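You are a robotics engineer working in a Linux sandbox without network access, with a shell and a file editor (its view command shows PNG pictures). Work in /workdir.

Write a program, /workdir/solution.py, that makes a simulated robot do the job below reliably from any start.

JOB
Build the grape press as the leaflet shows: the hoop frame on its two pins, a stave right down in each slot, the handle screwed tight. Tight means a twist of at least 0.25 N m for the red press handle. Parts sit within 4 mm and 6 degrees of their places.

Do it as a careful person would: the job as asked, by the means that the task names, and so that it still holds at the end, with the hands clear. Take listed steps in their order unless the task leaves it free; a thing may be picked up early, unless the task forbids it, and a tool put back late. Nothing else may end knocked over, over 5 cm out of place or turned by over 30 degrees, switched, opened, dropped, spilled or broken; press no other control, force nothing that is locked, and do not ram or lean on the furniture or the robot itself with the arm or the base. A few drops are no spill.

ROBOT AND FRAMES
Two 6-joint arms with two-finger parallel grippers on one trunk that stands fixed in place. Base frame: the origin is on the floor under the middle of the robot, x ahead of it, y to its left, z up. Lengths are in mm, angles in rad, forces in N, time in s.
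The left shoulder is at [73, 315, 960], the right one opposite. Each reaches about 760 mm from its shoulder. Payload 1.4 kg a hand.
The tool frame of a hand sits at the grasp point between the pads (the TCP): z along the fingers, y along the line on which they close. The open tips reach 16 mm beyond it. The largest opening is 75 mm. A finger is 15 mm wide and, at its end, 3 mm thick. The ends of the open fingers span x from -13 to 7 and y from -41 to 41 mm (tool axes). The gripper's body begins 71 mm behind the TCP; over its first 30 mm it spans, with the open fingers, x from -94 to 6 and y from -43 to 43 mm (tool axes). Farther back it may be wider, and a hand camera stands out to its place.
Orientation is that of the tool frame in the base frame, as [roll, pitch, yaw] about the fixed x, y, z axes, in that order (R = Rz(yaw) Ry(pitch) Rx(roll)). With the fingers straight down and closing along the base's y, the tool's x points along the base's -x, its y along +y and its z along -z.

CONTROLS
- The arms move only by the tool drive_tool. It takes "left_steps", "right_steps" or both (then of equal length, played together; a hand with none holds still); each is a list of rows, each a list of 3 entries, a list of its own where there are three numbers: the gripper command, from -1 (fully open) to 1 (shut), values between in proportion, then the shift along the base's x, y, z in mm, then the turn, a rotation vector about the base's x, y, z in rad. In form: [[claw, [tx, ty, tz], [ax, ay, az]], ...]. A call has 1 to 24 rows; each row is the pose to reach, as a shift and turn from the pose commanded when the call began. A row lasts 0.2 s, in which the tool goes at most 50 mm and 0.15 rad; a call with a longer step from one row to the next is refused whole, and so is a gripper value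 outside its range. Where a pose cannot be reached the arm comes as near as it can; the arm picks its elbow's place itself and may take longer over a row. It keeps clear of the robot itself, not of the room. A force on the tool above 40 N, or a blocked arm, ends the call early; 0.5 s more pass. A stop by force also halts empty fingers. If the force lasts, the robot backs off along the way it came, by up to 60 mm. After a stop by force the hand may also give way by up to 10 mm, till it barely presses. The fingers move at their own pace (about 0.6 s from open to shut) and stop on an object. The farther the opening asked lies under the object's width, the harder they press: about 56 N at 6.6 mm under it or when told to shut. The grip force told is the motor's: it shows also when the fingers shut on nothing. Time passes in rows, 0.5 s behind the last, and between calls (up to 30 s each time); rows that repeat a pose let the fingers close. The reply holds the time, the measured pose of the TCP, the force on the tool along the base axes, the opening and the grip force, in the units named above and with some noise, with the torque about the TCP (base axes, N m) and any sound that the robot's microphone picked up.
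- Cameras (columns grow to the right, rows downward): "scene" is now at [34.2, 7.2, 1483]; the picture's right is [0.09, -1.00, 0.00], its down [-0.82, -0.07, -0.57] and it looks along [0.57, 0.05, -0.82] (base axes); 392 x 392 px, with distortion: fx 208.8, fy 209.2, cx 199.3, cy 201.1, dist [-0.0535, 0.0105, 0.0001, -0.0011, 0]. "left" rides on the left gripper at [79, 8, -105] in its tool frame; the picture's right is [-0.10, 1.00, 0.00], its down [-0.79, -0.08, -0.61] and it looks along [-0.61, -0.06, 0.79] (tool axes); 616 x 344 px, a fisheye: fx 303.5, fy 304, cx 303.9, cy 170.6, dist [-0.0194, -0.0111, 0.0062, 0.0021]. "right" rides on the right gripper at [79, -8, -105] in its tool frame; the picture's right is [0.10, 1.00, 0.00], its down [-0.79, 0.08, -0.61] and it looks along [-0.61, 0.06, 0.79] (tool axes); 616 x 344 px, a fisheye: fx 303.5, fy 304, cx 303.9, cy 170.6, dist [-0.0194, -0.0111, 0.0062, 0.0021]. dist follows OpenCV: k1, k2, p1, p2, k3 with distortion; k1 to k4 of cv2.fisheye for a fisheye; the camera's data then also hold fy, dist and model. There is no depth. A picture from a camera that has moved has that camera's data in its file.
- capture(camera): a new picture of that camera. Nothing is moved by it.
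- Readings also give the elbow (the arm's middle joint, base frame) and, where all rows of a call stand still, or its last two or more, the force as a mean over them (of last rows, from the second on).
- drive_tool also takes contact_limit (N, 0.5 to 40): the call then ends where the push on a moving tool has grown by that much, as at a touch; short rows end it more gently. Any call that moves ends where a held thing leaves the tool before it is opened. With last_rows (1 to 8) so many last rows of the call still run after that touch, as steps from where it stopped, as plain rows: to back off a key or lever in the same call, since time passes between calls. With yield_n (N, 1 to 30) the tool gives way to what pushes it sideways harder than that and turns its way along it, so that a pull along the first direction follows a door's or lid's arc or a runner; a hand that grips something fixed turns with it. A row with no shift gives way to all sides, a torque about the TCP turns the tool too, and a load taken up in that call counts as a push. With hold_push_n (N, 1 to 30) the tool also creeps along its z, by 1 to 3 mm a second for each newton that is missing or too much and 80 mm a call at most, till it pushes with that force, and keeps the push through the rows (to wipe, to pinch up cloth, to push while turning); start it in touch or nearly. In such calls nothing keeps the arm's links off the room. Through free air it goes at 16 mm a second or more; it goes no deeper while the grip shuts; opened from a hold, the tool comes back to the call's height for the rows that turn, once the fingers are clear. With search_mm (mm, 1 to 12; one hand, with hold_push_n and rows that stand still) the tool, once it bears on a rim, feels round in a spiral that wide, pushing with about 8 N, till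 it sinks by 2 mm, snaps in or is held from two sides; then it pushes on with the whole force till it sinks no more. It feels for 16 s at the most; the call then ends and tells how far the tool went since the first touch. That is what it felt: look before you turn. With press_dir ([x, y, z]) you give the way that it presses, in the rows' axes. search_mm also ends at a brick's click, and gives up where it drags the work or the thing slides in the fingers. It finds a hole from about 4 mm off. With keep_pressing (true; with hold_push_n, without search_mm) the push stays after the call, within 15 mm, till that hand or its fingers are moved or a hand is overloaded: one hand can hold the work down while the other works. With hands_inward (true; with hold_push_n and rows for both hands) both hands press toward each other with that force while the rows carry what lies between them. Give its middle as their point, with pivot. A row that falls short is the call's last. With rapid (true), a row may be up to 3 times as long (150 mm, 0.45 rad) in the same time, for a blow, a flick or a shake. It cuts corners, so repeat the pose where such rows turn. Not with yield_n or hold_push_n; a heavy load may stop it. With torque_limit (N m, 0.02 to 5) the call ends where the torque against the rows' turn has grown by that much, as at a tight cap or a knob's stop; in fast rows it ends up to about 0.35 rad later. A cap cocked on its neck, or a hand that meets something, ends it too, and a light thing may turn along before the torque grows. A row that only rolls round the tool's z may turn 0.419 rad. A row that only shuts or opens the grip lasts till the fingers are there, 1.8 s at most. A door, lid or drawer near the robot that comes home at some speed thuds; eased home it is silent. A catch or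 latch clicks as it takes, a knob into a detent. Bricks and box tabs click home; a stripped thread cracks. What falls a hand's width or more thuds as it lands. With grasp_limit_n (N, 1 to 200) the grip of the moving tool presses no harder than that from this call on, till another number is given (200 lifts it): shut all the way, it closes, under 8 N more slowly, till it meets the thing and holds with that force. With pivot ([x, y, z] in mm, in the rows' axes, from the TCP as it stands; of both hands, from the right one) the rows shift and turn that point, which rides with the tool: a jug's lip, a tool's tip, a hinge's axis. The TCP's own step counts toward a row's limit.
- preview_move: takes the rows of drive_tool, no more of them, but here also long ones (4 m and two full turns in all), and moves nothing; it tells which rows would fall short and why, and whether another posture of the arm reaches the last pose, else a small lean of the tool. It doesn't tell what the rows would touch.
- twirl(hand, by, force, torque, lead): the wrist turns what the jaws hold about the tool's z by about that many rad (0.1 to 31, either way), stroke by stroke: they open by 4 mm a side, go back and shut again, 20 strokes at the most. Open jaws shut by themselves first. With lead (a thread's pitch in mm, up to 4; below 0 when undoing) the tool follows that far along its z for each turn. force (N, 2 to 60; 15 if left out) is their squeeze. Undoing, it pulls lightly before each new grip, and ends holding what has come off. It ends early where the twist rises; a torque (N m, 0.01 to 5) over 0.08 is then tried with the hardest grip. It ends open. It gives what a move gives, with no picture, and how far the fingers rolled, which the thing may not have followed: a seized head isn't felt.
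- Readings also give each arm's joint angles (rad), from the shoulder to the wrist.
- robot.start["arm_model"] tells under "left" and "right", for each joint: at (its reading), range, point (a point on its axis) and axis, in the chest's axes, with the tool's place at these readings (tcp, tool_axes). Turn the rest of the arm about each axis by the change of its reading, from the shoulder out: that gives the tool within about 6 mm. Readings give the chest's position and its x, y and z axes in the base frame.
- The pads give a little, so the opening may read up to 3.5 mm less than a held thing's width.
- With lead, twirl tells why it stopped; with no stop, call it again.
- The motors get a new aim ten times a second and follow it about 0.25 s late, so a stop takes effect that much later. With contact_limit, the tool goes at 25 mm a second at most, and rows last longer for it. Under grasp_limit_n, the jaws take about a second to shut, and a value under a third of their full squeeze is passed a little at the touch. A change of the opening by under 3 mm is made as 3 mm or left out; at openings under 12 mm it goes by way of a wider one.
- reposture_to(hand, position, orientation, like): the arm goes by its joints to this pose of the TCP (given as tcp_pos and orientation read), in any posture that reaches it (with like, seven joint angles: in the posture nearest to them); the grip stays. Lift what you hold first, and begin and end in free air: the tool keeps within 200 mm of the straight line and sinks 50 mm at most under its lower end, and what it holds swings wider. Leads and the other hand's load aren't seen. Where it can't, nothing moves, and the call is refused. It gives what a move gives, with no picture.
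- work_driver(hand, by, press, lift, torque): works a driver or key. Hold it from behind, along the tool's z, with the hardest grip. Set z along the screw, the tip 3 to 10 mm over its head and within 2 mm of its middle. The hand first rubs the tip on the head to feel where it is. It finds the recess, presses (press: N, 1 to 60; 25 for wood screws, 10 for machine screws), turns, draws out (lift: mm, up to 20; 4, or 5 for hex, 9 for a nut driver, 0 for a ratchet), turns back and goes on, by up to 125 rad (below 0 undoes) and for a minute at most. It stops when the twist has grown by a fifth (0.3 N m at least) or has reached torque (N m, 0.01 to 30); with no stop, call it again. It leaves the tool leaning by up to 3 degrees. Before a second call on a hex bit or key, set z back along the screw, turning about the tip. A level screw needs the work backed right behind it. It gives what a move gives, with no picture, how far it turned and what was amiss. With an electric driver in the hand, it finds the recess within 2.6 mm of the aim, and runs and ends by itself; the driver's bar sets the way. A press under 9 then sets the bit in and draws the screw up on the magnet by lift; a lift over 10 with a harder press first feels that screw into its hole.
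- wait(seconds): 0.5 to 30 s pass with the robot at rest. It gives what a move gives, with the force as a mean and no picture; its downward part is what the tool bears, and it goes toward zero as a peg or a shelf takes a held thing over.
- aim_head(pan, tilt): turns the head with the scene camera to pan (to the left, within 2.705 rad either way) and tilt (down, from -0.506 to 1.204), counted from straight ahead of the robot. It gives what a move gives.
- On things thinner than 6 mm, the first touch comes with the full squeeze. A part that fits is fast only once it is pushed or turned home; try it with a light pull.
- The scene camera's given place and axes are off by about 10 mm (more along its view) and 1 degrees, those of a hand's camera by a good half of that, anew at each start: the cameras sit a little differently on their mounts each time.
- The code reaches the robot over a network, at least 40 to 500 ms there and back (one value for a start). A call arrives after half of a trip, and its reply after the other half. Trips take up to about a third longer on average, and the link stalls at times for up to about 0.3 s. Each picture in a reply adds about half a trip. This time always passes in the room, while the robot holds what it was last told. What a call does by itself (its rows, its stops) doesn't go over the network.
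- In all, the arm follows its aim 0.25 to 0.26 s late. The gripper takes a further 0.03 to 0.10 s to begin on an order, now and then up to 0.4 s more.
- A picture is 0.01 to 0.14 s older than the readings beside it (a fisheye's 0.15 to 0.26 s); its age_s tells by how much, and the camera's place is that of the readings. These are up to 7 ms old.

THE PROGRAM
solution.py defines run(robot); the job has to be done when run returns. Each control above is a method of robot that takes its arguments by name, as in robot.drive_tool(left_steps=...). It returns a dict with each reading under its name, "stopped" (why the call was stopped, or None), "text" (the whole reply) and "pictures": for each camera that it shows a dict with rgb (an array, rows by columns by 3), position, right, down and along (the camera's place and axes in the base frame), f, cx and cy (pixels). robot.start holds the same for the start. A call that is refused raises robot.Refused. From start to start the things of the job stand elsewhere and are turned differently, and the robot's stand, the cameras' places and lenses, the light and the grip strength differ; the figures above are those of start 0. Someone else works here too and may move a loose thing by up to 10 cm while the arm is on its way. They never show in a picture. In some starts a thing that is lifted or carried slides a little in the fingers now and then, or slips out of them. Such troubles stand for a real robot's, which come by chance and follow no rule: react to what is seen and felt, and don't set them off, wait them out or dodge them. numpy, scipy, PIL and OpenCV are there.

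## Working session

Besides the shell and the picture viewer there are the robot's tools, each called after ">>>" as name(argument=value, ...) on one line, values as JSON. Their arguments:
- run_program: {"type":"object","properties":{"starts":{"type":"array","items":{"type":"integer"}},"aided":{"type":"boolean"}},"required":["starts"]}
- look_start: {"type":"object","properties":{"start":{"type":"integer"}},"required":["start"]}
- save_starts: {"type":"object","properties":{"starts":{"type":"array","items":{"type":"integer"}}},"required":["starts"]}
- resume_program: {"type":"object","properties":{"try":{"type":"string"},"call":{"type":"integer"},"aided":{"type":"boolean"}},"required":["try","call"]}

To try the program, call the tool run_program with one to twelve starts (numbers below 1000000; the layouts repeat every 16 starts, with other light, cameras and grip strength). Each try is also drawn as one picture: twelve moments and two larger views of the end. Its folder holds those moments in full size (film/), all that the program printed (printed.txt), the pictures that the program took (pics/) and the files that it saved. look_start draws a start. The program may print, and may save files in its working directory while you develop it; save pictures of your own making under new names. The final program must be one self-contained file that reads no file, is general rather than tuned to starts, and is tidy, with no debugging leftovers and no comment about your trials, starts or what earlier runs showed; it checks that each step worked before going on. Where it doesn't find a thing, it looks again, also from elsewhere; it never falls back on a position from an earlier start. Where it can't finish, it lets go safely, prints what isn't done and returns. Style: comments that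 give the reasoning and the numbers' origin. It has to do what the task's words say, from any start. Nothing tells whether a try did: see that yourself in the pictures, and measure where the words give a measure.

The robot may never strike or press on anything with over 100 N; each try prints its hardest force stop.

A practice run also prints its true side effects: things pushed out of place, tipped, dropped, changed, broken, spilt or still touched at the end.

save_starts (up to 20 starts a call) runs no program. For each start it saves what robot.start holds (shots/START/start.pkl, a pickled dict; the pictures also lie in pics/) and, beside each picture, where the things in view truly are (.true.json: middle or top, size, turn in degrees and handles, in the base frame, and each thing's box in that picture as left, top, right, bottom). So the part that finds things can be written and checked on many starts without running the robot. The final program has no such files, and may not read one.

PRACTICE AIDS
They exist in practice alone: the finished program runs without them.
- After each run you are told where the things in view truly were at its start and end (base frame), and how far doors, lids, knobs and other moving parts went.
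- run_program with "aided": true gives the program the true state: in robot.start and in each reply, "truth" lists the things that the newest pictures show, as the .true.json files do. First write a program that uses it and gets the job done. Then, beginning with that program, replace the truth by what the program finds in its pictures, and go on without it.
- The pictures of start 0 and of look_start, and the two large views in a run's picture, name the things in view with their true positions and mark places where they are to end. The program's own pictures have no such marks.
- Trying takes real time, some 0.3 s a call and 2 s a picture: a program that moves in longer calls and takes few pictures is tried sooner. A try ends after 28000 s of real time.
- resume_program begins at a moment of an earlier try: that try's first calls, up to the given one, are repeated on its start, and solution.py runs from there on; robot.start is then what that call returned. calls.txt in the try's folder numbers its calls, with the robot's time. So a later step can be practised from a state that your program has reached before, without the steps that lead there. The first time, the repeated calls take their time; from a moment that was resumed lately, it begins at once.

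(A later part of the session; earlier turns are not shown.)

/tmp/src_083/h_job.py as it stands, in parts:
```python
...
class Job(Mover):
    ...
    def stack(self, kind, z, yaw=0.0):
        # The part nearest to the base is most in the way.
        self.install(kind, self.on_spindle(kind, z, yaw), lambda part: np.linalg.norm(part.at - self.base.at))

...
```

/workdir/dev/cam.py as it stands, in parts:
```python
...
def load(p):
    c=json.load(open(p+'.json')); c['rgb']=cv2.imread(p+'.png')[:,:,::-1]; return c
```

View /workdir/dev/baskets.png

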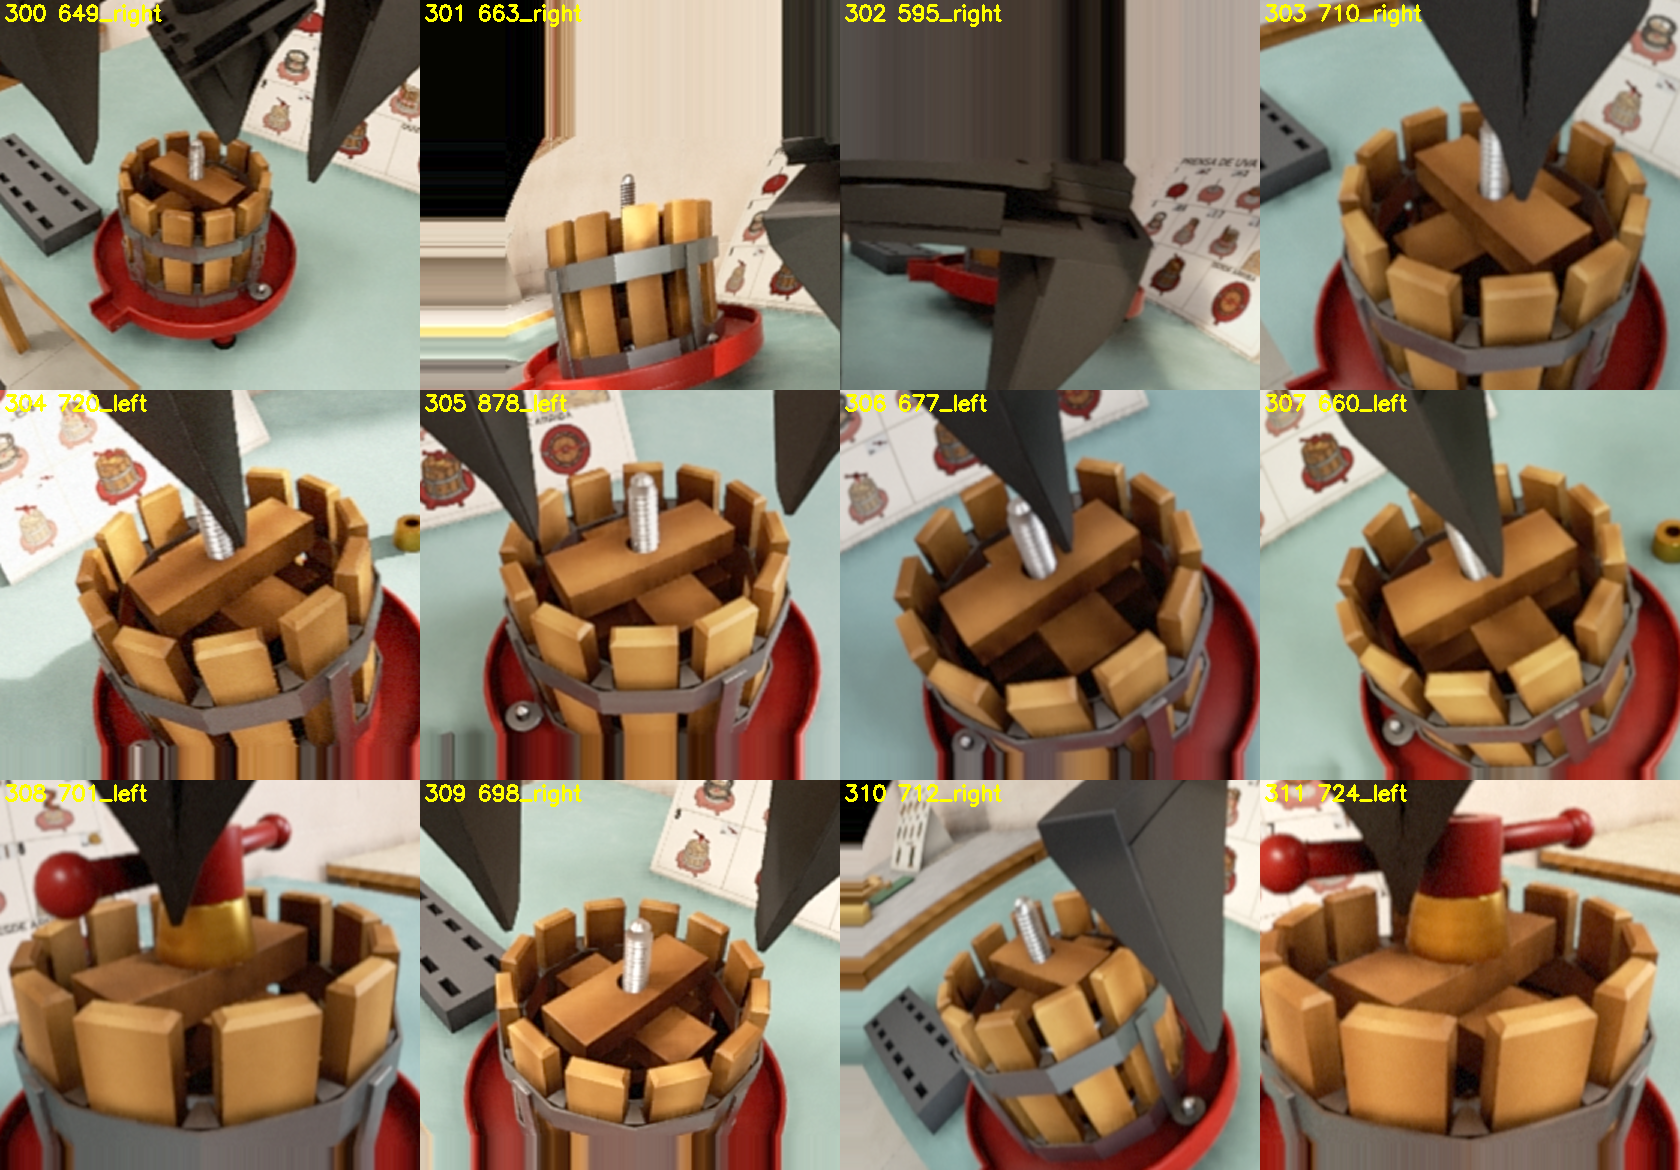

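```bash
cd /workdir && python - <<'E'
import glob,cv2,numpy as np,json
C={301:(460,49),302:(442,37)}
ims=[]
def proj(j,P):
    d=P-np.array(j['position'])
    v=np.stack([d@np.array(j['right']),d@np.array(j['down']),d@np.array(j['along'])],1)
    r=np.hypot(v[:,0],v[:,1]); th=np.arctan2(r,v[:,2])
    return np.stack([j['cx']+j['f']*th*v[:,0]/r,j['cy']+j['f']*th*v[:,1]/r],1)
for s,c in C.items():
    fs=sorted([f for f in glob.glob(f'runs/084_start{s}/pics/*.png') if 'scene' not in f],key=lambda f:int(f.split('/')[-1].split('_')[0]))
    a=np.linspace(0,2*np.pi,24,endpoint=False)
    ring=np.vstack([np.stack([c[0]+74*np.cos(a),c[1]+74*np.sin(a),np.full(24,z)],1) for z in (890,865)])
    L=[]
    for f in fs[-28:]:
        j=json.load(open(f[:-4]+'.json'))
        uv=proj(j,ring); m=uv.mean(0)
        L.append((np.hypot(m[0]-304,m[1]-110),f,m))
    L.sort(key=lambda t:t[0])
    for _,f,m in L[:3]:
        im=cv2.imread(f)
        im=cv2.getRectSubPix(im,(280,240),(float(m[0]),float(m[1])))[::-1,::-1]
        im=(255*(im/255.)**.7).astype(np.uint8)
        im=cv2.resize(im,None,fx=1.4,fy=1.4,interpolation=cv2.INTER_CUBIC)
        cv2.putText(im,f"{s} {f.split('/')[-1][:-4]}",(4,20),0,.7,(0,255,255),2)
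        ims.append(im)
cv2.imwrite('dev/baskets2.png',np.vstack([np.hstack(ims[i:i+3]) for i in range(0,6,3)]))
E
```

```text
(no output)
```

View /workdir/dev/baskets2.png

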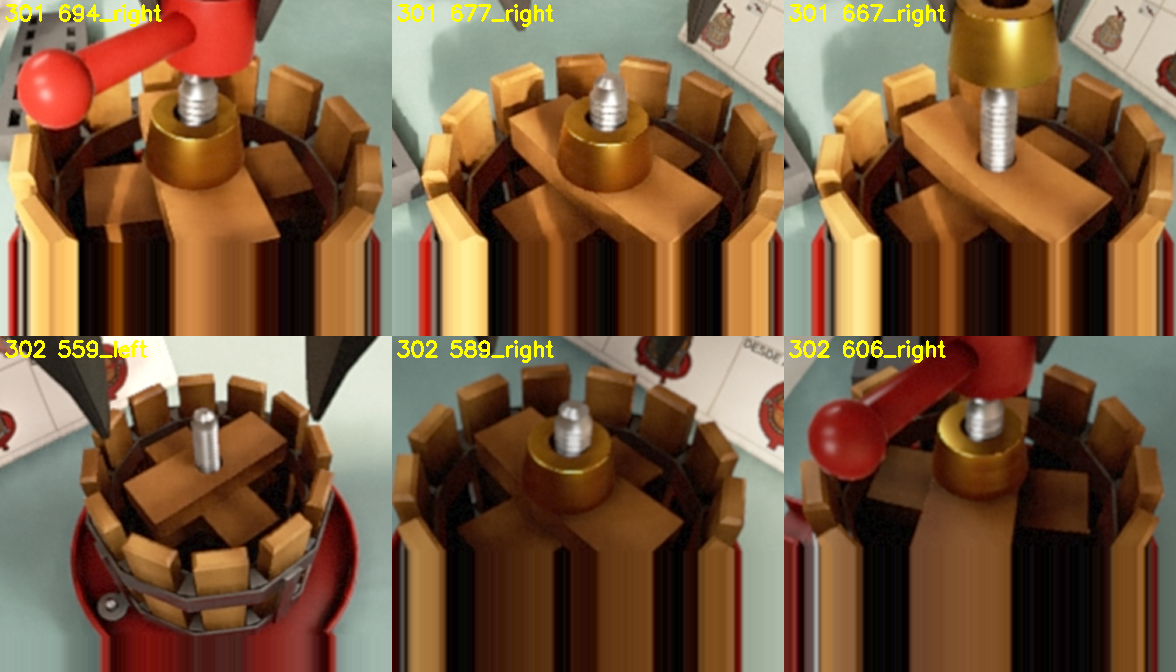

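```bash
cd /workdir && cat src/h_job.py
```

```text
# ----------------------------------------------------------------------------------------------
# The job
# ----------------------------------------------------------------------------------------------

BLOCKS = [(86.0, 0.0), (104.0, np.pi / 2), (122.0, 0.0)]  # heights and yaws: each part lies on the one before, the blocks crosswise
HANDLE_Z = 162.0  # the top of the collar
# Where a fingertip presses on a part that isn't down: how far from its middle, and how high.
PRESS_AT = {'strainer': (24.0, 3.4), 'board': (28.0, 15.4), 'block': (20.0, 18.0), 'collar': (13.0, 22.0), 'frame': (74.0, FRAME_TOP)}
# The job allows 4 mm and 6 degrees. Parts are put right from the first of these figures on, and refused beyond the second.
HIGH, ASKEW = (3.0, 4.0), (0.055, 0.075)
CRANK = np.array([-2.0, 0.0, 2.0])  # the spot of the shut fingers that bears on the handle's rod; nearer the tips they ride over it
CRANK_AT = 42.0  # from the spindle: between the hub and the ball


def misfit(part, place):
    """By how much a part stands higher than its place, leans, and is turned."""
    off = inv(place.local) @ part.local
    return off[2, 3], np.linalg.norm(off[:2, 2]), wrap(bearing(off[:3, 0]), np.pi)


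class Job(Mover):

    @property
    def base(self):
        return self.world.one('base')

    def survey(self):
        """Finds all parts with the head's camera, and sets each arm's camera right against them."""
        world = self.world
        for arm in self.arms:
            self.park(arm)
        world.discover(world.survey_view())
        for base, arm in itertools.product(world.all('base'), self.arms):
            self.back = base.at @ toward(world.ahead) + 20.0
            for _ in self.inspect(arm, base.at + 40.0 * UP, (380.0, 450.0, 520.0)):
                view, seen = world.look(arm, base)
                if base in seen:
                    world.discover(view)
                    break
        self.search()
        self.back = self.base.at @ toward(world.ahead) + 20.0
        self.top = np.concatenate([hull(world.table(surely=True))] + [body.footprint() for body in world.standing()])

    def best_shift(self):
        """Where to slide the base, and the small parts that lie in that way.

        The arm that takes the staves must reach all slots, which it does well up to 500 mm from the spindle and
        hardly at 560. The other parts can be handed over if their arm is too far, but that takes time."""
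        world, base = self.world, self.base
        shifts = np.r_[np.zeros((1, 3)), np.mgrid[-240.0:240.0:12.0, -240.0:240.0:12.0, 0:1].reshape(3, -1).T]
        spots, far = base.at + shifts, np.linalg.norm(shifts, axis=1)
        stave_arm = self.nearest_arm(world.one('rack').at)
        parts_arm = self.nearest_arm(np.mean([body.at for body in world.standing() if body.kind in SMALL], 0))
        cost = (2.0 * (np.maximum(stave_arm.distance(spots) - 485.0, 0.0) / 50.0) ** 2 + 1.2 * ramp(parts_arm.distance(spots), 505.0, 600.0)
                + 0.2 * (far > 0.0) + 0.002 * far)
        cost[(depth_in(self.top, spots) < PAN_RADIUS) & (far > 0.0)] = np.inf  # its feet stand under the rim
        hits = in_the_way(world, base, shifts, 20.0)
        best = np.argmin(cost + sum(np.where(hit, 0.25 if other.kind in SMALL else np.inf, 0.0) for other, hit in hits.items()))
        return shifts[best], [other for other, hit in hits.items() if hit[best]]

    def bring_base(self):
        base = self.base
        for _ in range(10):
            shift, blockers = self.best_shift()
            # A pull is good to about 15 mm, so a short one pays only at the end of the reach.
            if np.linalg.norm(shift) < (25.0 if self.nearest_arm(base.at).distance(base.at) < 525.0 else 10.0):
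                return
            if blockers:
                swept = hull([base.footprint() + along * shift[:2] + 16.0 * toward(a)[:2] for along in (0, 1) for a in yaws(90, 360)])
                if not (any(self.set_aside(part, None, [swept]) for part in blockers) or any(map(self.drag, blockers))):
                    raise Setback(f'there is no room for the {blockers[0].kind} that is in the way of the base')
            elif not self.pull(base, base.at + shift):
                raise Setback('the base cannot be pulled nearer')

    def loose(self, kind):
        return [part for part in self.world.all(kind) if part.parent is not self.base]

    def set_upright(self, kind):
        """Gets the parts of the kind that have fallen over on their feet again."""
        for _ in range(6):
            fallen = [part for part in self.loose(kind) if part.kind != kind]
            if not fallen:
                return
            (self.stand_up if kind == 'stave' else self.tip_over)(fallen[0])
        raise Setback(f'the {kind} does not stay upright')

    def install(self, kind, place, order):
        """Brings a part of the kind to the place, unless one is there, and sees to it that it sits right."""
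        if self.placed(kind, place) is None:
            if not self.loose(kind):
                raise Setback(f'no {kind} is to be found')
            self.set_upright(kind)
            for body in [self.base] + self.loose(kind):
                if body in self.world.unturned:
                    self.see(self.nearest_arm(body.at), body)
            self.put(self.fetch(sorted(self.loose(kind), key=order), place), place)
        self.put_right(self.placed(kind, place), place)

    def put_right(self, part, place):
        """Presses down or puts in anew a part that doesn't sit right."""
        if part not in self.world.sure:
            self.expect(part, place, wrap(part.yaw - bearing(pose_of(place)[:3, 0])))
            self.see(self.nearest_arm(part.at), part, hanging=place.entry - 10.0)
        for tries in range(6):
            high, tilt, _ = misfit(part, place)
            if high < HIGH[tries > 0] and tilt < (0.035 if part.kind == 'frame' else 0.07):  # the wide frame leans least
                return
            if tries % 3 < 2:
                self.press_down(part, place)
            elif (grip := self.take(part, place)) is not None:
                self.put(grip, place)
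        raise Setback(f'the {part.kind} does not sit right')

    def press_down(self, part, place):
        def options():
            inward = [bearing(arm.axis - part.at) for arm in self.arms]
            if part.kind == 'stave':
                points = [apply(part.T, [0.0, 0.0, STAVE_LENGTH])]
            else:
                points = [apply(part.T, PRESS_AT[part.kind][0] * toward(angle) + PRESS_AT[part.kind][1] * UP) for angle in yaws(180, 360)]
            return [(tilt, tips_at(point, angle + np.pi + swing, tilt), np.zeros(3))
                    for point in points for angle in inward for swing in (0.0, -0.6, 0.6) for tilt in TILTS[:9]]

        touched = self.touch(part, options, 0.0, ignore=[part])
        if touched is None:
            raise Setback(f'the {part.kind} stands too high and is out of reach')
        arm = touched[0]
        for force in (3.0, 6.0):
            arm.follow([arm.solve(arm.T)] * 3, wrench_of(-force * UP, arm.T[:3, :3] @ TIPS))
        arm.follow([arm.solve(arm.T)] * 2)
        arm.slide(45.0 * UP)
        self.expect(part, place, wrap(part.yaw - bearing(pose_of(place)[:3, 0])))
        self.see(arm, part, hanging=place.entry - 10.0)

    def square(self, place):
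        """Turns the block that is in the place about the spindle, by its end. The closing fingers alone take out 0.06 rad."""
        block, holds = self.placed('block', place), [Hold(0.0, x, 0.0, 10.0, 34.0, 45.0) for x in (-30.0, -35.0, -24.0, 29.0)]
        off = misfit(block, place)[2]
        rest = off - np.clip(off, -0.06, 0.06)
        touched = self.touch(self.base, lambda: [(0.5 * tilt, spun(pose_of(place), turn + rest) @ tool_on(hold, tilt), np.zeros(3))
                                                 for hold in holds for turn in BOTH_WAYS for tilt in TILTS[:-2]], holds[0].opening)
        if touched is None:
            return
        arm = touched[0]
        arm.open_to(holds[0].width - 2.0)
        with contextlib.suppress(Setback):  # at the end of the reach, what has been gained is kept
            if rest:
                arm.swing(self.base.at, -rest)
        arm.open_to(holds[0].opening)
        for carried_along in self.world.all('block'):
            if carried_along.parent is self.base and carried_along.at[2] > block.at[2]:
                self.world.put(carried_along, spun(carried_along.T, -off), self.base, doubt(0.6, 0.5, 0.3, 5.0))
        self.expect(block, place)
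        arm.rise(SPINDLE_TOP - 15.0 - place.local[2, 3])

    def on_spindle(self, kind, z, yaw=0.0):
        entry = SPINDLE_TOP + 10.0 - z
        return Place(self.base, upright(0.0, 0.0, z, yaw), entry, min(66.0, entry - 30.0), ALIKE[kind])

    def stack(self, kind, z, yaw=0.0):
        # The part nearest to the base is most in the way.
        self.install(kind, self.on_spindle(kind, z, yaw), lambda part: np.linalg.norm(part.at - self.base.at))

    def turn_of(self, place):
        """Looks by how much the block in the place has been turned out of it."""
        block, arm = self.placed('block', place), self.nearest_arm(self.base.at)
        self.world.put(block, spun(pose_of(place), misfit(block, place)[2]), self.base, doubt(0.6, 0.5, 0.3, 5.0))
        try:
            self.see(arm, block)
        except Setback:
            self.world.unturned.add(block)
            self.see(arm, block)
        return misfit(block, place)[2]

    def line_up(self, count):
        """Sees that so many blocks lie in line. Fingers pass close by them, and whatever turns one may turn the others."""
        places = [self.on_spindle('block', z, yaw) for z, yaw in BLOCKS[:count]]
        suspect = bool(self.loose('stave'))
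        for tries in range(8):
            offs = [0.0] + [self.turn_of(place) for place in places[:0:-1]][::-1]  # from the top down, for each hides the next
            # Walled in by the staves, the lowest shows only when well out of line. It is then sought only if the middle one has turned.
            suspect = suspect or abs(offs[1]) > ASKEW[1]
            if suspect:
                with contextlib.suppress(Setback):
                    offs[0] = self.turn_of(places[0])
            # The top block has the narrower limit, since the handle may yet turn it by 2 degrees.
            k = next((k for k, off in enumerate(offs) if abs(off) > ASKEW[tries > 0 or k < 2]), None)
            if k is None:
                return
            if (k, count) == (0, 3) and abs(offs[2] - offs[0]) > ASKEW[1]:  # the fingers get down only past a top block that is in line with it
                self.square(places[2]._replace(local=spun(places[2].local, offs[0])))
            else:
                self.square(places[k])
        raise Setback('the blocks do not stay in line')

    def set_block(self, k):
        self.stack('block', *BLOCKS[k])
        self.line_up(k + 1)

    def seat_frame(self):
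        self.world.unturned.add(self.base)  # the pins leave little room for an error in its yaw
        place = Place(self.base, upright(0.0, 0.0, PAN_FLOOR), SPINDLE_TOP + 11.0 - PAN_FLOOR, 0.0, BOTH_WAYS, 5.5)
        self.install('frame', place, id)
        # On its pins the frame has the base's yaw, and shows it far better than the spout does.
        riders = {part: part.T for part in self.world.bodies if part.parent is self.base}
        self.base.place(spun(self.base.T, misfit(self.world.one('frame'), place)[2]))
        for part, T in riders.items():
            part.place(T, self.base)

    def set_stave(self, slot):
        # The staves nearest to the base are kept for last: only they may be within reach of both arms.
        self.install('stave', slots(self.base)[slot], lambda part: -np.linalg.norm(part.at - self.base.at))

    def start_handle(self):
        """Sets the handle on the spindle's tip and turns it on, pressing lightly, as far as the wrist goes."""
        place = Place(self.base, upright(0.0, 0.0, HANDLE_Z), SPINDLE_TOP + 10.0 - HANDLE_Z, 10.0, ANY_WAY)
        if self.placed('handle', place) is not None:
            return
        self.set_upright('handle')
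        grip = self.fetch([self.world.one('handle')], place)
        arm, room = grip.arm, Room(self.world, grip.arm)

        def cost(turn):
            poses = [self.tool_over(grip._replace(place_turn=turn), place, lift) for lift in (8.0, place.entry)]
            return awkwardness(arm, poses) if room.gap(poses[0], grip.hold.opening) > 3.0 else np.inf

        limit = cost(grip.place_turn) + 0.7
        last, first = (list(itertools.takewhile(lambda turn: cost(turn) <= limit, grip.place_turn + way * yaws(5, 65)))[-1] for way in (-1, 1))
        self.enter(grip._replace(place_turn=first), place, 20.0)  # it comes to rest on the thread after 16 mm
        on = shifted(arm.pose_at(arm.aim), -arm.shortfall()[2] * UP)
        about = upright(*self.base.at)
        with contextlib.suppress(Setback):  # once on the thread, it must not be lifted again
            arm.follow([arm.aim] + [arm.solve(spun(about, -turn) @ inv(about) @ on) for turn in np.arange(0.0, first - last, 0.075)], wrench_of(-3.0 * UP))
            arm.follow([arm.aim])
        here = upright(0.0, 0.0, arm.load.at[2] - TABLE_Z, arm.load.yaw - self.base.yaw)
        self.let_go(grip._replace(place_turn=0.0), place._replace(local=here, entry=0.0))

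    def crank_pose(self, arm, angle, z, tilt):
        R = tool_axes(bearing(self.base.at - arm.axis), tilt)
        return pose(R, self.base.at + CRANK_AT * toward(angle) + (z + HANDLE_ARM_Z) * UP - R @ CRANK)

    def crank_angle(self, arm):
        return bearing(apply(arm.T, CRANK) - self.base.at)

    def engage(self):
        """Lowers shut fingers midway between the rods, behind the one that runs away from the arm or to its left.
        Returns the arm, the fingers' angle about the spindle and their tilt."""
        handle, arm = self.world.one('handle'), self.nearest_arm(self.base.at)
        if handle in self.world.unturned:
            self.see(arm, handle)
        z, heading, room = handle.local[2, 3], bearing(self.base.at - arm.axis), Room(self.world, arm, ignore=[handle, *self.arms])
        # At about 40 degrees the hand's body passes over the hub, and its camera over the staves.
        for tilt in np.radians([40, 35, 45, 30, 50, 25]):
            circle = [self.crank_pose(arm, angle, HANDLE_Z, tilt) for angle in yaws(30, 360)]
            if awkwardness(arm, circle) < 1.0 and min(room.gap(T, 0.0) for T in circle) > 3.0:
                break
        else:
            raise Setback('the fingers cannot go round the spindle')
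        angle = heading + 0.2 + (handle.yaw - heading - 0.2) % np.pi + np.pi / 2
        self.travel(arm, self.crank_pose(arm, angle, z + 45.0, tilt), 0.0)
        if arm.slide(-45.0 * UP, insist=2.0)[2] < -5.0:
            arm.slide(45.0 * UP)
            self.world.unturned.add(handle)
            raise Setback('the fingers came down on the handle')
        return arm, angle, tilt

    def engaged(self, arm, z):
        """Whether the fingers are still on the circle on which they bear on a rod of the handle at the height z."""
        spot = apply(arm.T, CRANK) - self.base.at
        return abs(np.hypot(*spot[:2]) - CRANK_AT) < 10.0 and spot[2] - z - HANDLE_ARM_Z < 7.5

    def disengage(self, arm, tilt):
        handle, angle = self.world.one('handle'), self.crank_angle(arm)
        z = handle.local[2, 3]
        arm.follow([arm.solve(self.crank_pose(arm, angle + back, z, tilt)) for back in (0.0, 0.0, 0.2, 0.4)])
        arm.slide(45.0 * UP)
        self.world.unturned.add(handle)
        self.see(arm, handle)

    def follow_handle(self, arm, z):
        """The rod lies about 0.35 rad ahead of the middle of the fingers that push it."""
        handle = self.world.one('handle')
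        self.world.put(handle, upright(*self.base.at[:2], TABLE_Z + z, self.crank_angle(arm) - 0.35), self.base, doubt(0.5, 2.5, 0.7, 12.0))

    def run_down(self):
        """Cranks the handle round with the fingers till it stalls on the collar. The thread's pitch is 2 mm."""
        handle = self.world.one('handle')
        arm, angle, tilt = self.engage()
        heading, z = bearing(self.base.at - arm.axis), handle.local[2, 3]
        for eighth in range(1, 8 * 10):
            angles, z = angle - np.pi / 16 * np.arange(1, 5), max(z - 0.25, HANDLE_Z)
            # 2 N turn the free handle. Pulled toward the arm, the leaning fingers would ride up without a push down.
            forces = [2.0 * toward(a - np.pi / 2) for a in angles]
            arm.follow([arm.solve(self.crank_pose(arm, a, z, tilt)) for a in angles],
                       np.array([wrench_of(f + np.tan(tilt) * min(f @ toward(heading), 0.0) * UP) for f in forces]))
            angle = angles[-1]
            stalled = wrap(self.crank_angle(arm) - angle) > 0.45  # running free, they lag by 0.15 at most
            if stalled or eighth % 8 == 0:
                self.follow_handle(arm, z)
            if stalled:
                break
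            if eighth % 8 == 0:
                self.world.look(arm, handle)
                z = handle.local[2, 3]
        self.disengage(arm, tilt)
        if not stalled or abs(handle.local[2, 3] - HANDLE_Z) > 2.5:
            raise Setback('the handle has not come down on the collar')

    def tighten(self):
        """Pushes the rod with 12 N at 42 mm: twice the twist that is asked for, and too little to slide the base."""
        handle = self.world.one('handle')
        arm, angle, tilt = self.engage()
        angles = angle - np.linspace(0.0, np.pi / 2 - 0.35, 9)
        arm.follow([arm.solve(self.crank_pose(arm, a, HANDLE_Z, tilt)) for a in angles])
        angle = angles[-1]
        forces, before = [3.0, 6.0, 8.0, 10.0, 11.0, 12.0, 12.0, 12.0], np.nan
        while forces and self.engaged(arm, HANDLE_Z):
            force = forces.pop(0)
            arm.follow([arm.solve(self.crank_pose(arm, angle, HANDLE_Z, tilt))] * 2, wrench_of(force * toward(angle - 0.35 - np.pi / 2)))
            before, angle = angle, self.crank_angle(arm)
        held = self.engaged(arm, HANDLE_Z) and abs(wrap(angle - before)) < 0.08
        self.follow_handle(arm, HANDLE_Z)
        self.disengage(arm, tilt)
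        if not held or abs(handle.local[2, 3] - HANDLE_Z) > 2.5:
            raise Setback('the handle did not stand up to the push')

    def screw_tight(self):
        self.run_down()
        self.tighten()

    def steps(self):
        return ([('survey', self.survey, ()), ('base', self.bring_base, ()),
                 ('strainer', self.stack, ('strainer', 34.0)), ('board', self.stack, ('board', 56.0))]
                + [(f'block {k + 1}', self.set_block, (k,)) for k in range(3)]
                + [('frame', self.seat_frame, ()), ('blocks in line', self.line_up, (3,))]
                + [(f'stave {k + 1}', self.set_stave, (k,)) for k in range(12)]
                + [('blocks in line', self.line_up, (3,)), ('collar', self.stack, ('collar', 140.0)), ('handle', self.start_handle, ()),
                   ('handle tight', self.screw_tight, ())])

    def withdraw(self):
        for arm in self.arms:
            if arm not in self.parked:
                self.free_hand(arm)
        for arm in self.arms:
            self.park(arm)

    def recover(self):
        """Frees the hands, and finds anew what is not where it was."""
        world, world.wanted = self.world, LOOSE
        self.withdraw()
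        view, seen = world.look(None)
        world.sure -= {body for body in world.standing() if body not in seen}
        world.discover(view)
        self.search()
        self.seek_staves(pockets(world.one('rack')))
        self.seek_staves(slots(self.base))
        if not self.loose('stave'):  # one that has fallen on the table is best seen and reached when the rack is empty
            world.wanted = LOOSE + ('stave',) * len(POCKETS)
            world.discover(view)
            self.search()

    def attempt(self, name, step, arguments):
        """Does a step, with a fresh start after each setback. Returns whether it is done."""
        for tries, lean in enumerate(LEANS):
            self.world.lean = lean
            try:
                if tries and self.top is not None:
                    self.recover()
                step(*arguments)
                return True
            except Exception as trouble:  # foreseen or not, the safe way on is to put down, look and begin anew
                print(f'{name}: {trouble}')
        return False


def run(robot):
    job = Job(robot)
    steps = job.steps()
    left = [name for name, _, _ in itertools.dropwhile(lambda step: job.attempt(*step), steps)]
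    try:
        job.withdraw()
    except Setback as setback:
        print(f'withdrawing: {setback}')
    print('Not done: ' + ', '.join(left) if left else 'The press is built.')
```

```bash
cd /workdir && awk '$2>270 && $2<520' runs/084_start311/calls.txt | awk '{printf "%s:%s:%s ", $1,$2,substr($4,1,3)}'; echo; ls runs/084_start311/pics/*.png | sed 's/.*\///' | awk -F_ '$1>170 && $1<290' | tr '\n' ' '; echo; cat src/d_arm.py
```

```text
127:271.0:dri 128:271.1:cap 129:273.1:dri 130:274.5:dri 131:275.7:dri 132:277.5:dri 133:277.6:cap 134:279.0:dri 135:282.4:dri 136:285.6:dri 137:285.7:cap 138:287.9:dri 139:289.7:dri 140:291.5:dri 141:292.6:dri 142:293.8:dri 143:295.8:dri 144:295.9:cap 145:297.1:cap 146:297.6:cap 147:298.1:cap 148:302.9:dri 149:303.0:cap 150:306.9:dri 151:307.0:cap 152:311.7:dri 153:311.8:cap 154:312.7:cap 155:316.9:dri 156:317.0:cap 157:321.0:dri 158:321.1:cap 159:326.0:dri 160:326.1:cap 161:328.5:dri 162:331.7:dri 163:334.7:dri 164:334.8:cap 165:337.0:dri 166:338.8:dri 167:339.6:dri 168:340.6:dri 169:343.8:dri 170:344.8:dri 171:346.4:dri 172:346.5:cap 173:347.0:cap 174:347.6:cap 175:353.6:dri 176:353.7:cap 177:357.9:dri 178:358.0:cap 179:363.3:dri 180:363.4:cap 181:364.2:cap 182:368.1:dri 183:368.3:cap 184:372.4:dri 185:372.5:cap 186:377.7:dri 187:377.8:cap 188:378.6:cap 189:380.0:cap 190:385.1:dri 191:385.9:dri 192:386.0:cap 193:389.0:dri 194:394.4:dri 195:394.5:cap 196:397.4:dri 197:397.5:cap 198:399.9:dri 199:401.5:dri 200:402.3:dri 201:403.5:dri 202:405.4:dri 203:405.5:cap 204:407.6:dri 205:410.9:dri 206:413.9:dri 207:417.8:dri 208:421.6:dri 209:421.7:cap 210:422.1:cap 211:424.5:dri 212:426.3:dri 213:429.9:dri 214:430.8:dri 215:431.8:dri 216:433.7:dri 217:436.9:dri 218:437.0:cap 219:439.9:cap 220:440.4:cap 221:440.9:cap 222:445.0:dri 223:448.2:dri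 224:451.6:dri 225:451.7:cap 226:455.9:dri 227:456.1:cap 228:461.4:dri 229:462.2:dri 230:462.3:cap 231:463.2:cap 232:467.4:dri 233:467.7:cap 234:471.9:dri 235:472.0:cap 236:477.2:dri 237:477.3:cap 238:479.7:dri 239:484.9:dri 240:485.1:cap 241:487.9:dri 242:488.0:cap 243:490.6:dri 244:492.0:dri 245:493.2:dri 246:495.0:dri 247:495.1:cap 248:500.4:dri 249:504.6:dri 250:508.5:dri 251:512.1:dri 252:512.2:cap 253:512.6:cap 254:515.1:dri 255:516.9:dri 256:517.0:cap 257:519.8:dri 
174_left.png 175_left.png 176_left.png 177_left.png 180_left.png 182_left.png 184_left.png 185_left.png 187_left.png 190_left.png 192_left.png 196_left.png 205_left.png 206_left.png 207_left.png 209_left.png 212_left.png 214_left.png 215_left.png 217_left.png 219_left.png 222_left.png 223_left.png 224_left.png 227_left.png 230_left.png 232_left.png 239_left.png 246_left.png 247_right.png 255_left.png 256_left.png 257_left.png 258_left.png 263_left.png 265_left.png 268_left.png 269_left.png 271_left.png 274_left.png 276_left.png 279_left.png 281_left.png 286_left.png 


# ----------------------------------------------------------------------------------------------
# An arm: what its readings mean, and how to move it truly
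# ----------------------------------------------------------------------------------------------

STIFFNESS = np.array([80e3, 80e3, 80e3, 10e3, 10e3, 10e3])  # N mm per rad of a joint's lag, from lag against force
# By how much friction holds each joint behind its command, turning backward and forward, as measured at rest.
LAGS = np.array([[-3.0, -13.0, -9.0, -1.0, -5.5, -5.0], [4.0, 11.5, 2.5, 4.5, 4.5, 3.0]]) * 1e-3
RUN_UP = np.array([10.0, 0.0, 0.0, 0.0, 9.0, 9.0]) * 1e-3  # more than the backlash of the joints that bear no weight
# An arm's errors, sized from comparing its readings with its camera: the six joints' zeros; the sag of three joints;
# two links' lengths and the sideways offset; a step at the tool; a step at the shoulder; and a rest that is local.
REST_ERROR = np.array([0.5, 0.5, 0.5, 2e-3, 2e-3, 2e-3])
ERROR_SIZE = np.r_[0.01, 0.02, 0.02, 0.055, 0.025, 0.035, 0.01, 0.01, 0.01, 3.0, 3.0, 3.0,
                   1.0, 1.0, 3.0, 6e-3, 6e-3, 1e-3, 12.0, 6.0, 7.0, 8e-3, 8e-3, 1e-3, REST_ERROR]
NO_WRENCH = np.zeros(6)


class Setback(Exception):
    """A step did not work; it can be tried again."""


def wrench_of(force, lever=(0.0, 0.0, 0.0)):
    """The wrench of a force that acts lever away from the TCP."""
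    return np.r_[force, np.cross(lever, force)]


def true_pose(side, q, errors):
    upper, fore, hand = np.sin(np.cumsum(q[1:4]) - [0.0, FOREARM_BEND, 0.0])
    q = q + errors[:6]
    q[1:4] += errors[6:9] * [0.6 * upper + 0.4 * fore, fore, hand]  # sag grows with the weight's lever
    elbow, wrist, T = links(side, q)
    shoulder = ARM_AXIS[side] + rot_z(q[0]) @ SHOULDER
    T[:3, 3] += errors[9:12] @ [(elbow - shoulder) / UPPER_ARM, (wrist - elbow) / FOREARM, toward(q[0] + np.pi / 2)]
    T = shifted(T @ moved(np.eye(4), errors[12:18]), -shoulder)
    return moved(shifted(moved(np.eye(4), errors[18:24]) @ T, shoulder), errors[24:])


class Arm(Placed):
    """T is the tool's true pose as far as it is known. Paths are lists of joint angles, one for each row."""

    def __init__(self, robot, side, on_reply):
        self.robot, self.side, self.on_reply = robot, side, on_reply
        self.axis, self.errors = ARM_AXIS[side], np.zeros(len(ERROR_SIZE))
        self.parent, self.step, self.lags, self.turned = None, np.zeros(6), LAGS.copy(), np.zeros(6)
        self.load, self.claw, self.q = None, -1.0, None
        self.hand = Body('hand', hand_shape(OPEN), np.eye(4))
        self.hand.parent = self
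        self.read(robot.start)
        self.forget()

    def read(self, reply):
        turn = Rotation.from_euler('xyz', reply[self.side + '_orientation']).as_matrix()
        self.q = joints_for(self.side, pose(turn, reply[self.side + '_tcp_pos']))
        self.posture, self.width = list(reply[self.side + '_joint angles']), reply[self.side + '_grip_width']
        self.local, self.hand.shape = self.pose_at(self.q), hand_shape(round(self.width * 2) / 2)

    def distance(self, points):
        """From the arm's upright axis."""
        return np.linalg.norm(np.asarray(points)[..., :2] - self.axis[:2], axis=-1)

    def pose_at(self, q):
        return true_pose(self.side, q, self.errors)

    def slopes(self):
        return slopes(lambda errors: true_pose(self.side, self.q, errors), self.errors)

    def correct(self, change):
        self.errors = self.errors + change
        self.local = self.pose_at(self.q)

    def solve(self, T, rounds=3):
        """The joint readings at which the tool truly has the pose T."""
        told = T
        for _ in range(rounds):
            q = joints_for(self.side, told)
            told = T @ inv(self.pose_at(q)) @ forward(self.side, q)
        return joints_for(self.side, told)

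    def forget(self):
        """Rows count from the pose last commanded, which is unknown at first, after a stop and after a push by force."""
        self.aim, self.led, self.commanded, self.in_step = self.q, self.q, forward(self.side, self.q), False

    def resync(self):
        """Makes the commanded pose known again, if need be: it becomes the present one, which also ends any push."""
        if not self.in_step:
            self.forget()
            turn = Rotation.from_matrix(self.commanded[:3, :3]).as_euler('xyz')
            with contextlib.suppress(self.robot.Refused):
                self.on_reply(self.robot.reposture_to(hand=self.side, position=self.commanded[:3, 3].tolist(),
                                                      orientation=turn.tolist(), like=self.posture))
                self.in_step = True

    def drive(self, steps, **options):
        """Plays rows of shift and turn with the present grip."""
        rows = [[self.claw, step[:3].tolist(), step[3:].tolist()] for step in steps]
        try:
            reply = self.robot.drive_tool(**{self.side + '_steps': rows}, **options)
        except self.robot.Refused as refusal:
            raise Setback(f'a move of the {self.side} arm was refused: {refusal}') from refusal
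        self.on_reply(reply)
        # A row that falls short also ends the call; only the text tells of that.
        trouble = reply['stopped'] or next((line for line in reply['text'].splitlines() if 'out of reach' in line), None)
        if trouble or options:
            self.forget()
        if trouble:
            raise Setback(trouble)

    def send(self, poses):
        """Plays commanded poses, with more rows between them where a step would be too long."""
        rows, last = [], self.commanded
        for T in poses:
            step = step_between(last, T)
            n = int(max(np.linalg.norm(step[:3]) / 48.0, np.linalg.norm(step[3:]) / 0.145)) + 1
            rows += [moved(last, step * (k + 1) / n) for k in range(n)]
            last = T
        for part in np.array_split(np.array(rows), (len(rows) + 23) // 24):
            self.drive([step_between(self.commanded, T) for T in part])
            self.commanded = part[-1]

    def lead(self, q, wrench):
        """How far the joints' commands must lead for the tool to exert the wrench and bear its load."""
        if self.load is not None:
            lever = self.pose_at(q)[:3, :3] @ apply(self.load.local, self.load.shape.box.mean(0))
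            wrench = wrench + wrench_of(WEIGHTS[self.load.name] * UP, lever)
        return slopes(lambda angles: forward(self.side, angles), q).T @ wrench / STIFFNESS if wrench.any() else 0.0

    def follow(self, path, wrench=NO_WRENCH, hold=1):
        """Goes along the path, each joint led by its lag. The wrench may be one for each row."""
        poses = []
        for q, exerted in zip(path, np.broadcast_to(wrench, (len(path), 6))):
            led = q + self.lead(q, exerted)
            change, self.aim, self.led = led - self.led, q, led
            back = (change * self.turned < 0.0) & (np.abs(change) > 6e-4)
            self.turned = np.where(back, change, self.turned + np.copysign(change, self.turned))  # since it last reversed
            lag = np.where(self.turned < 0.0, *self.lags)
            lag[1] *= 0.1 + 0.9 * self.distance(forward(self.side, q)[:3, 3]) / 480.0  # grows with the load
            poses.append(forward(self.side, np.clip(led + lag, LOWEST - RESERVE, HIGHEST + RESERVE)))
        self.send(poses + poses[-1:] * hold)

    def learn_lags(self):
        """To be called at rest in free air. The joints stick and slip, so one miss counts only in part."""
        ran = np.abs(self.turned) > np.where(RUN_UP > 0.0, 0.005, 0.05)
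        miss = self.aim - self.q
        miss[1:4] -= miss[2] * np.array([-0.5, 1.0, -0.5])  # noise in the readings, where it hardly moves the tool
        self.lags[(self.turned >= 0.0).astype(int), np.arange(6)] += 0.25 * ran * np.clip(miss, -0.006, 0.006)
        self.lags = np.clip(self.lags, LAGS - 0.005, LAGS + 0.005)

    def insist(self, most=3.0):
        """Brings the tool to the height aimed at, against a sticking shoulder or with up to most N on what is under it."""
        force, give = 0.0, np.sum(slopes(lambda q: forward(self.side, q), self.aim)[2] ** 2 / STIFFNESS)  # mm a newton
        while abs(self.shortfall()[2]) > 1.8 and abs(force) < most:
            force += np.sign(force or self.shortfall()[2]) * np.clip(abs(self.shortfall()[2]) / give, 0.6, most - abs(force) + 0.01)
            self.follow([self.aim], wrench_of(force * UP), hold=0)
            if force * self.shortfall()[2] < 0.0:
                break

    def shortfall(self):
        return self.pose_at(self.aim)[:3, 3] - self.at

    def line(self, T, pace):
        """The path straight from the pose aimed at to T, at up to pace mm a row."""
        start = self.pose_at(self.aim)
        step = step_between(start, T)
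        n = int(max(np.linalg.norm(step[:3]), 300.0 * np.linalg.norm(step[3:])) / pace) + 1
        return [self.solve(moved(start, step * (k + 1) / n)) for k in range(n)]

    def slide(self, by, pace=12.0, insist=0.0):
        """Shifts the tool straight; returns by how much it falls short, as a vector."""
        self.follow(self.line(shifted(self.pose_at(self.aim), by), pace))
        self.insist(insist)
        return self.shortfall()

    def swing(self, point, turn):
        """Turns the tool about the upright through the point."""
        about = upright(*point)
        self.follow(self.line(spun(about, turn) @ inv(about) @ self.pose_at(self.aim), 7.0))

    def wiggle(self, point):
        """Swings to and fro till what has jammed under the tool sinks."""
        for turn in (0.045, -0.09, 0.045):
            if self.shortfall()[2] < -8.0:
                self.swing(point, turn)
        return self.shortfall()

    def settle(self, T, path=(), rounds=5):
        """Comes to rest at T in free air, ready to go straight down from there.

        The three sideways joints always come from the same side, so their backlash repeats. Sinking leaves
        them as they are, so the run-up is repeated till they stand right."""
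        q = self.solve(T)
        for tries in range(rounds):
            if tries == 3:  # a miss that lasts may lie in the commanded pose
                self.in_step = False
                self.resync()
            self.follow([*path] + [q - share * RUN_UP for share in (1.0, 1.0, 0.6, 0.3, 0.0)])
            if np.linalg.norm((T[:3, 3] - self.at) / [12.0, 12.0, 30.0]) > 1.0:  # more than friction and sag explain
                self.in_step = False
                raise Setback(f'the {self.side} arm did not get to its place')
            self.learn_lags()
            path, miss = (), step_between(self.pose_at(np.where(RUN_UP > 0.0, self.q, q)), T)
            if np.linalg.norm(miss[:3]) < 0.8 and np.linalg.norm(miss[3:]) < 0.006:
                break
        if self.shortfall()[2] > 3.0:
            self.insist()

    def rise(self, height):
        """Goes straight up by the height, or as far as the joints allow."""
        path = self.line(shifted(self.pose_at(self.aim), height * UP), 15.0)
        self.follow([self.aim, *itertools.takewhile(lambda q: leeway(q) > min(leeway(self.aim) - 0.01, 0.02), path)])

    def aim_grip(self, width):
        """Sets the opening for the rows to come; 0 holds with the full force."""
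        self.claw = float(np.clip(1.0 - 2.0 * width / OPEN, -1.0, 1.0))

    def open_to(self, width):
        self.aim_grip(width)
        self.send([self.commanded] * 2)
```

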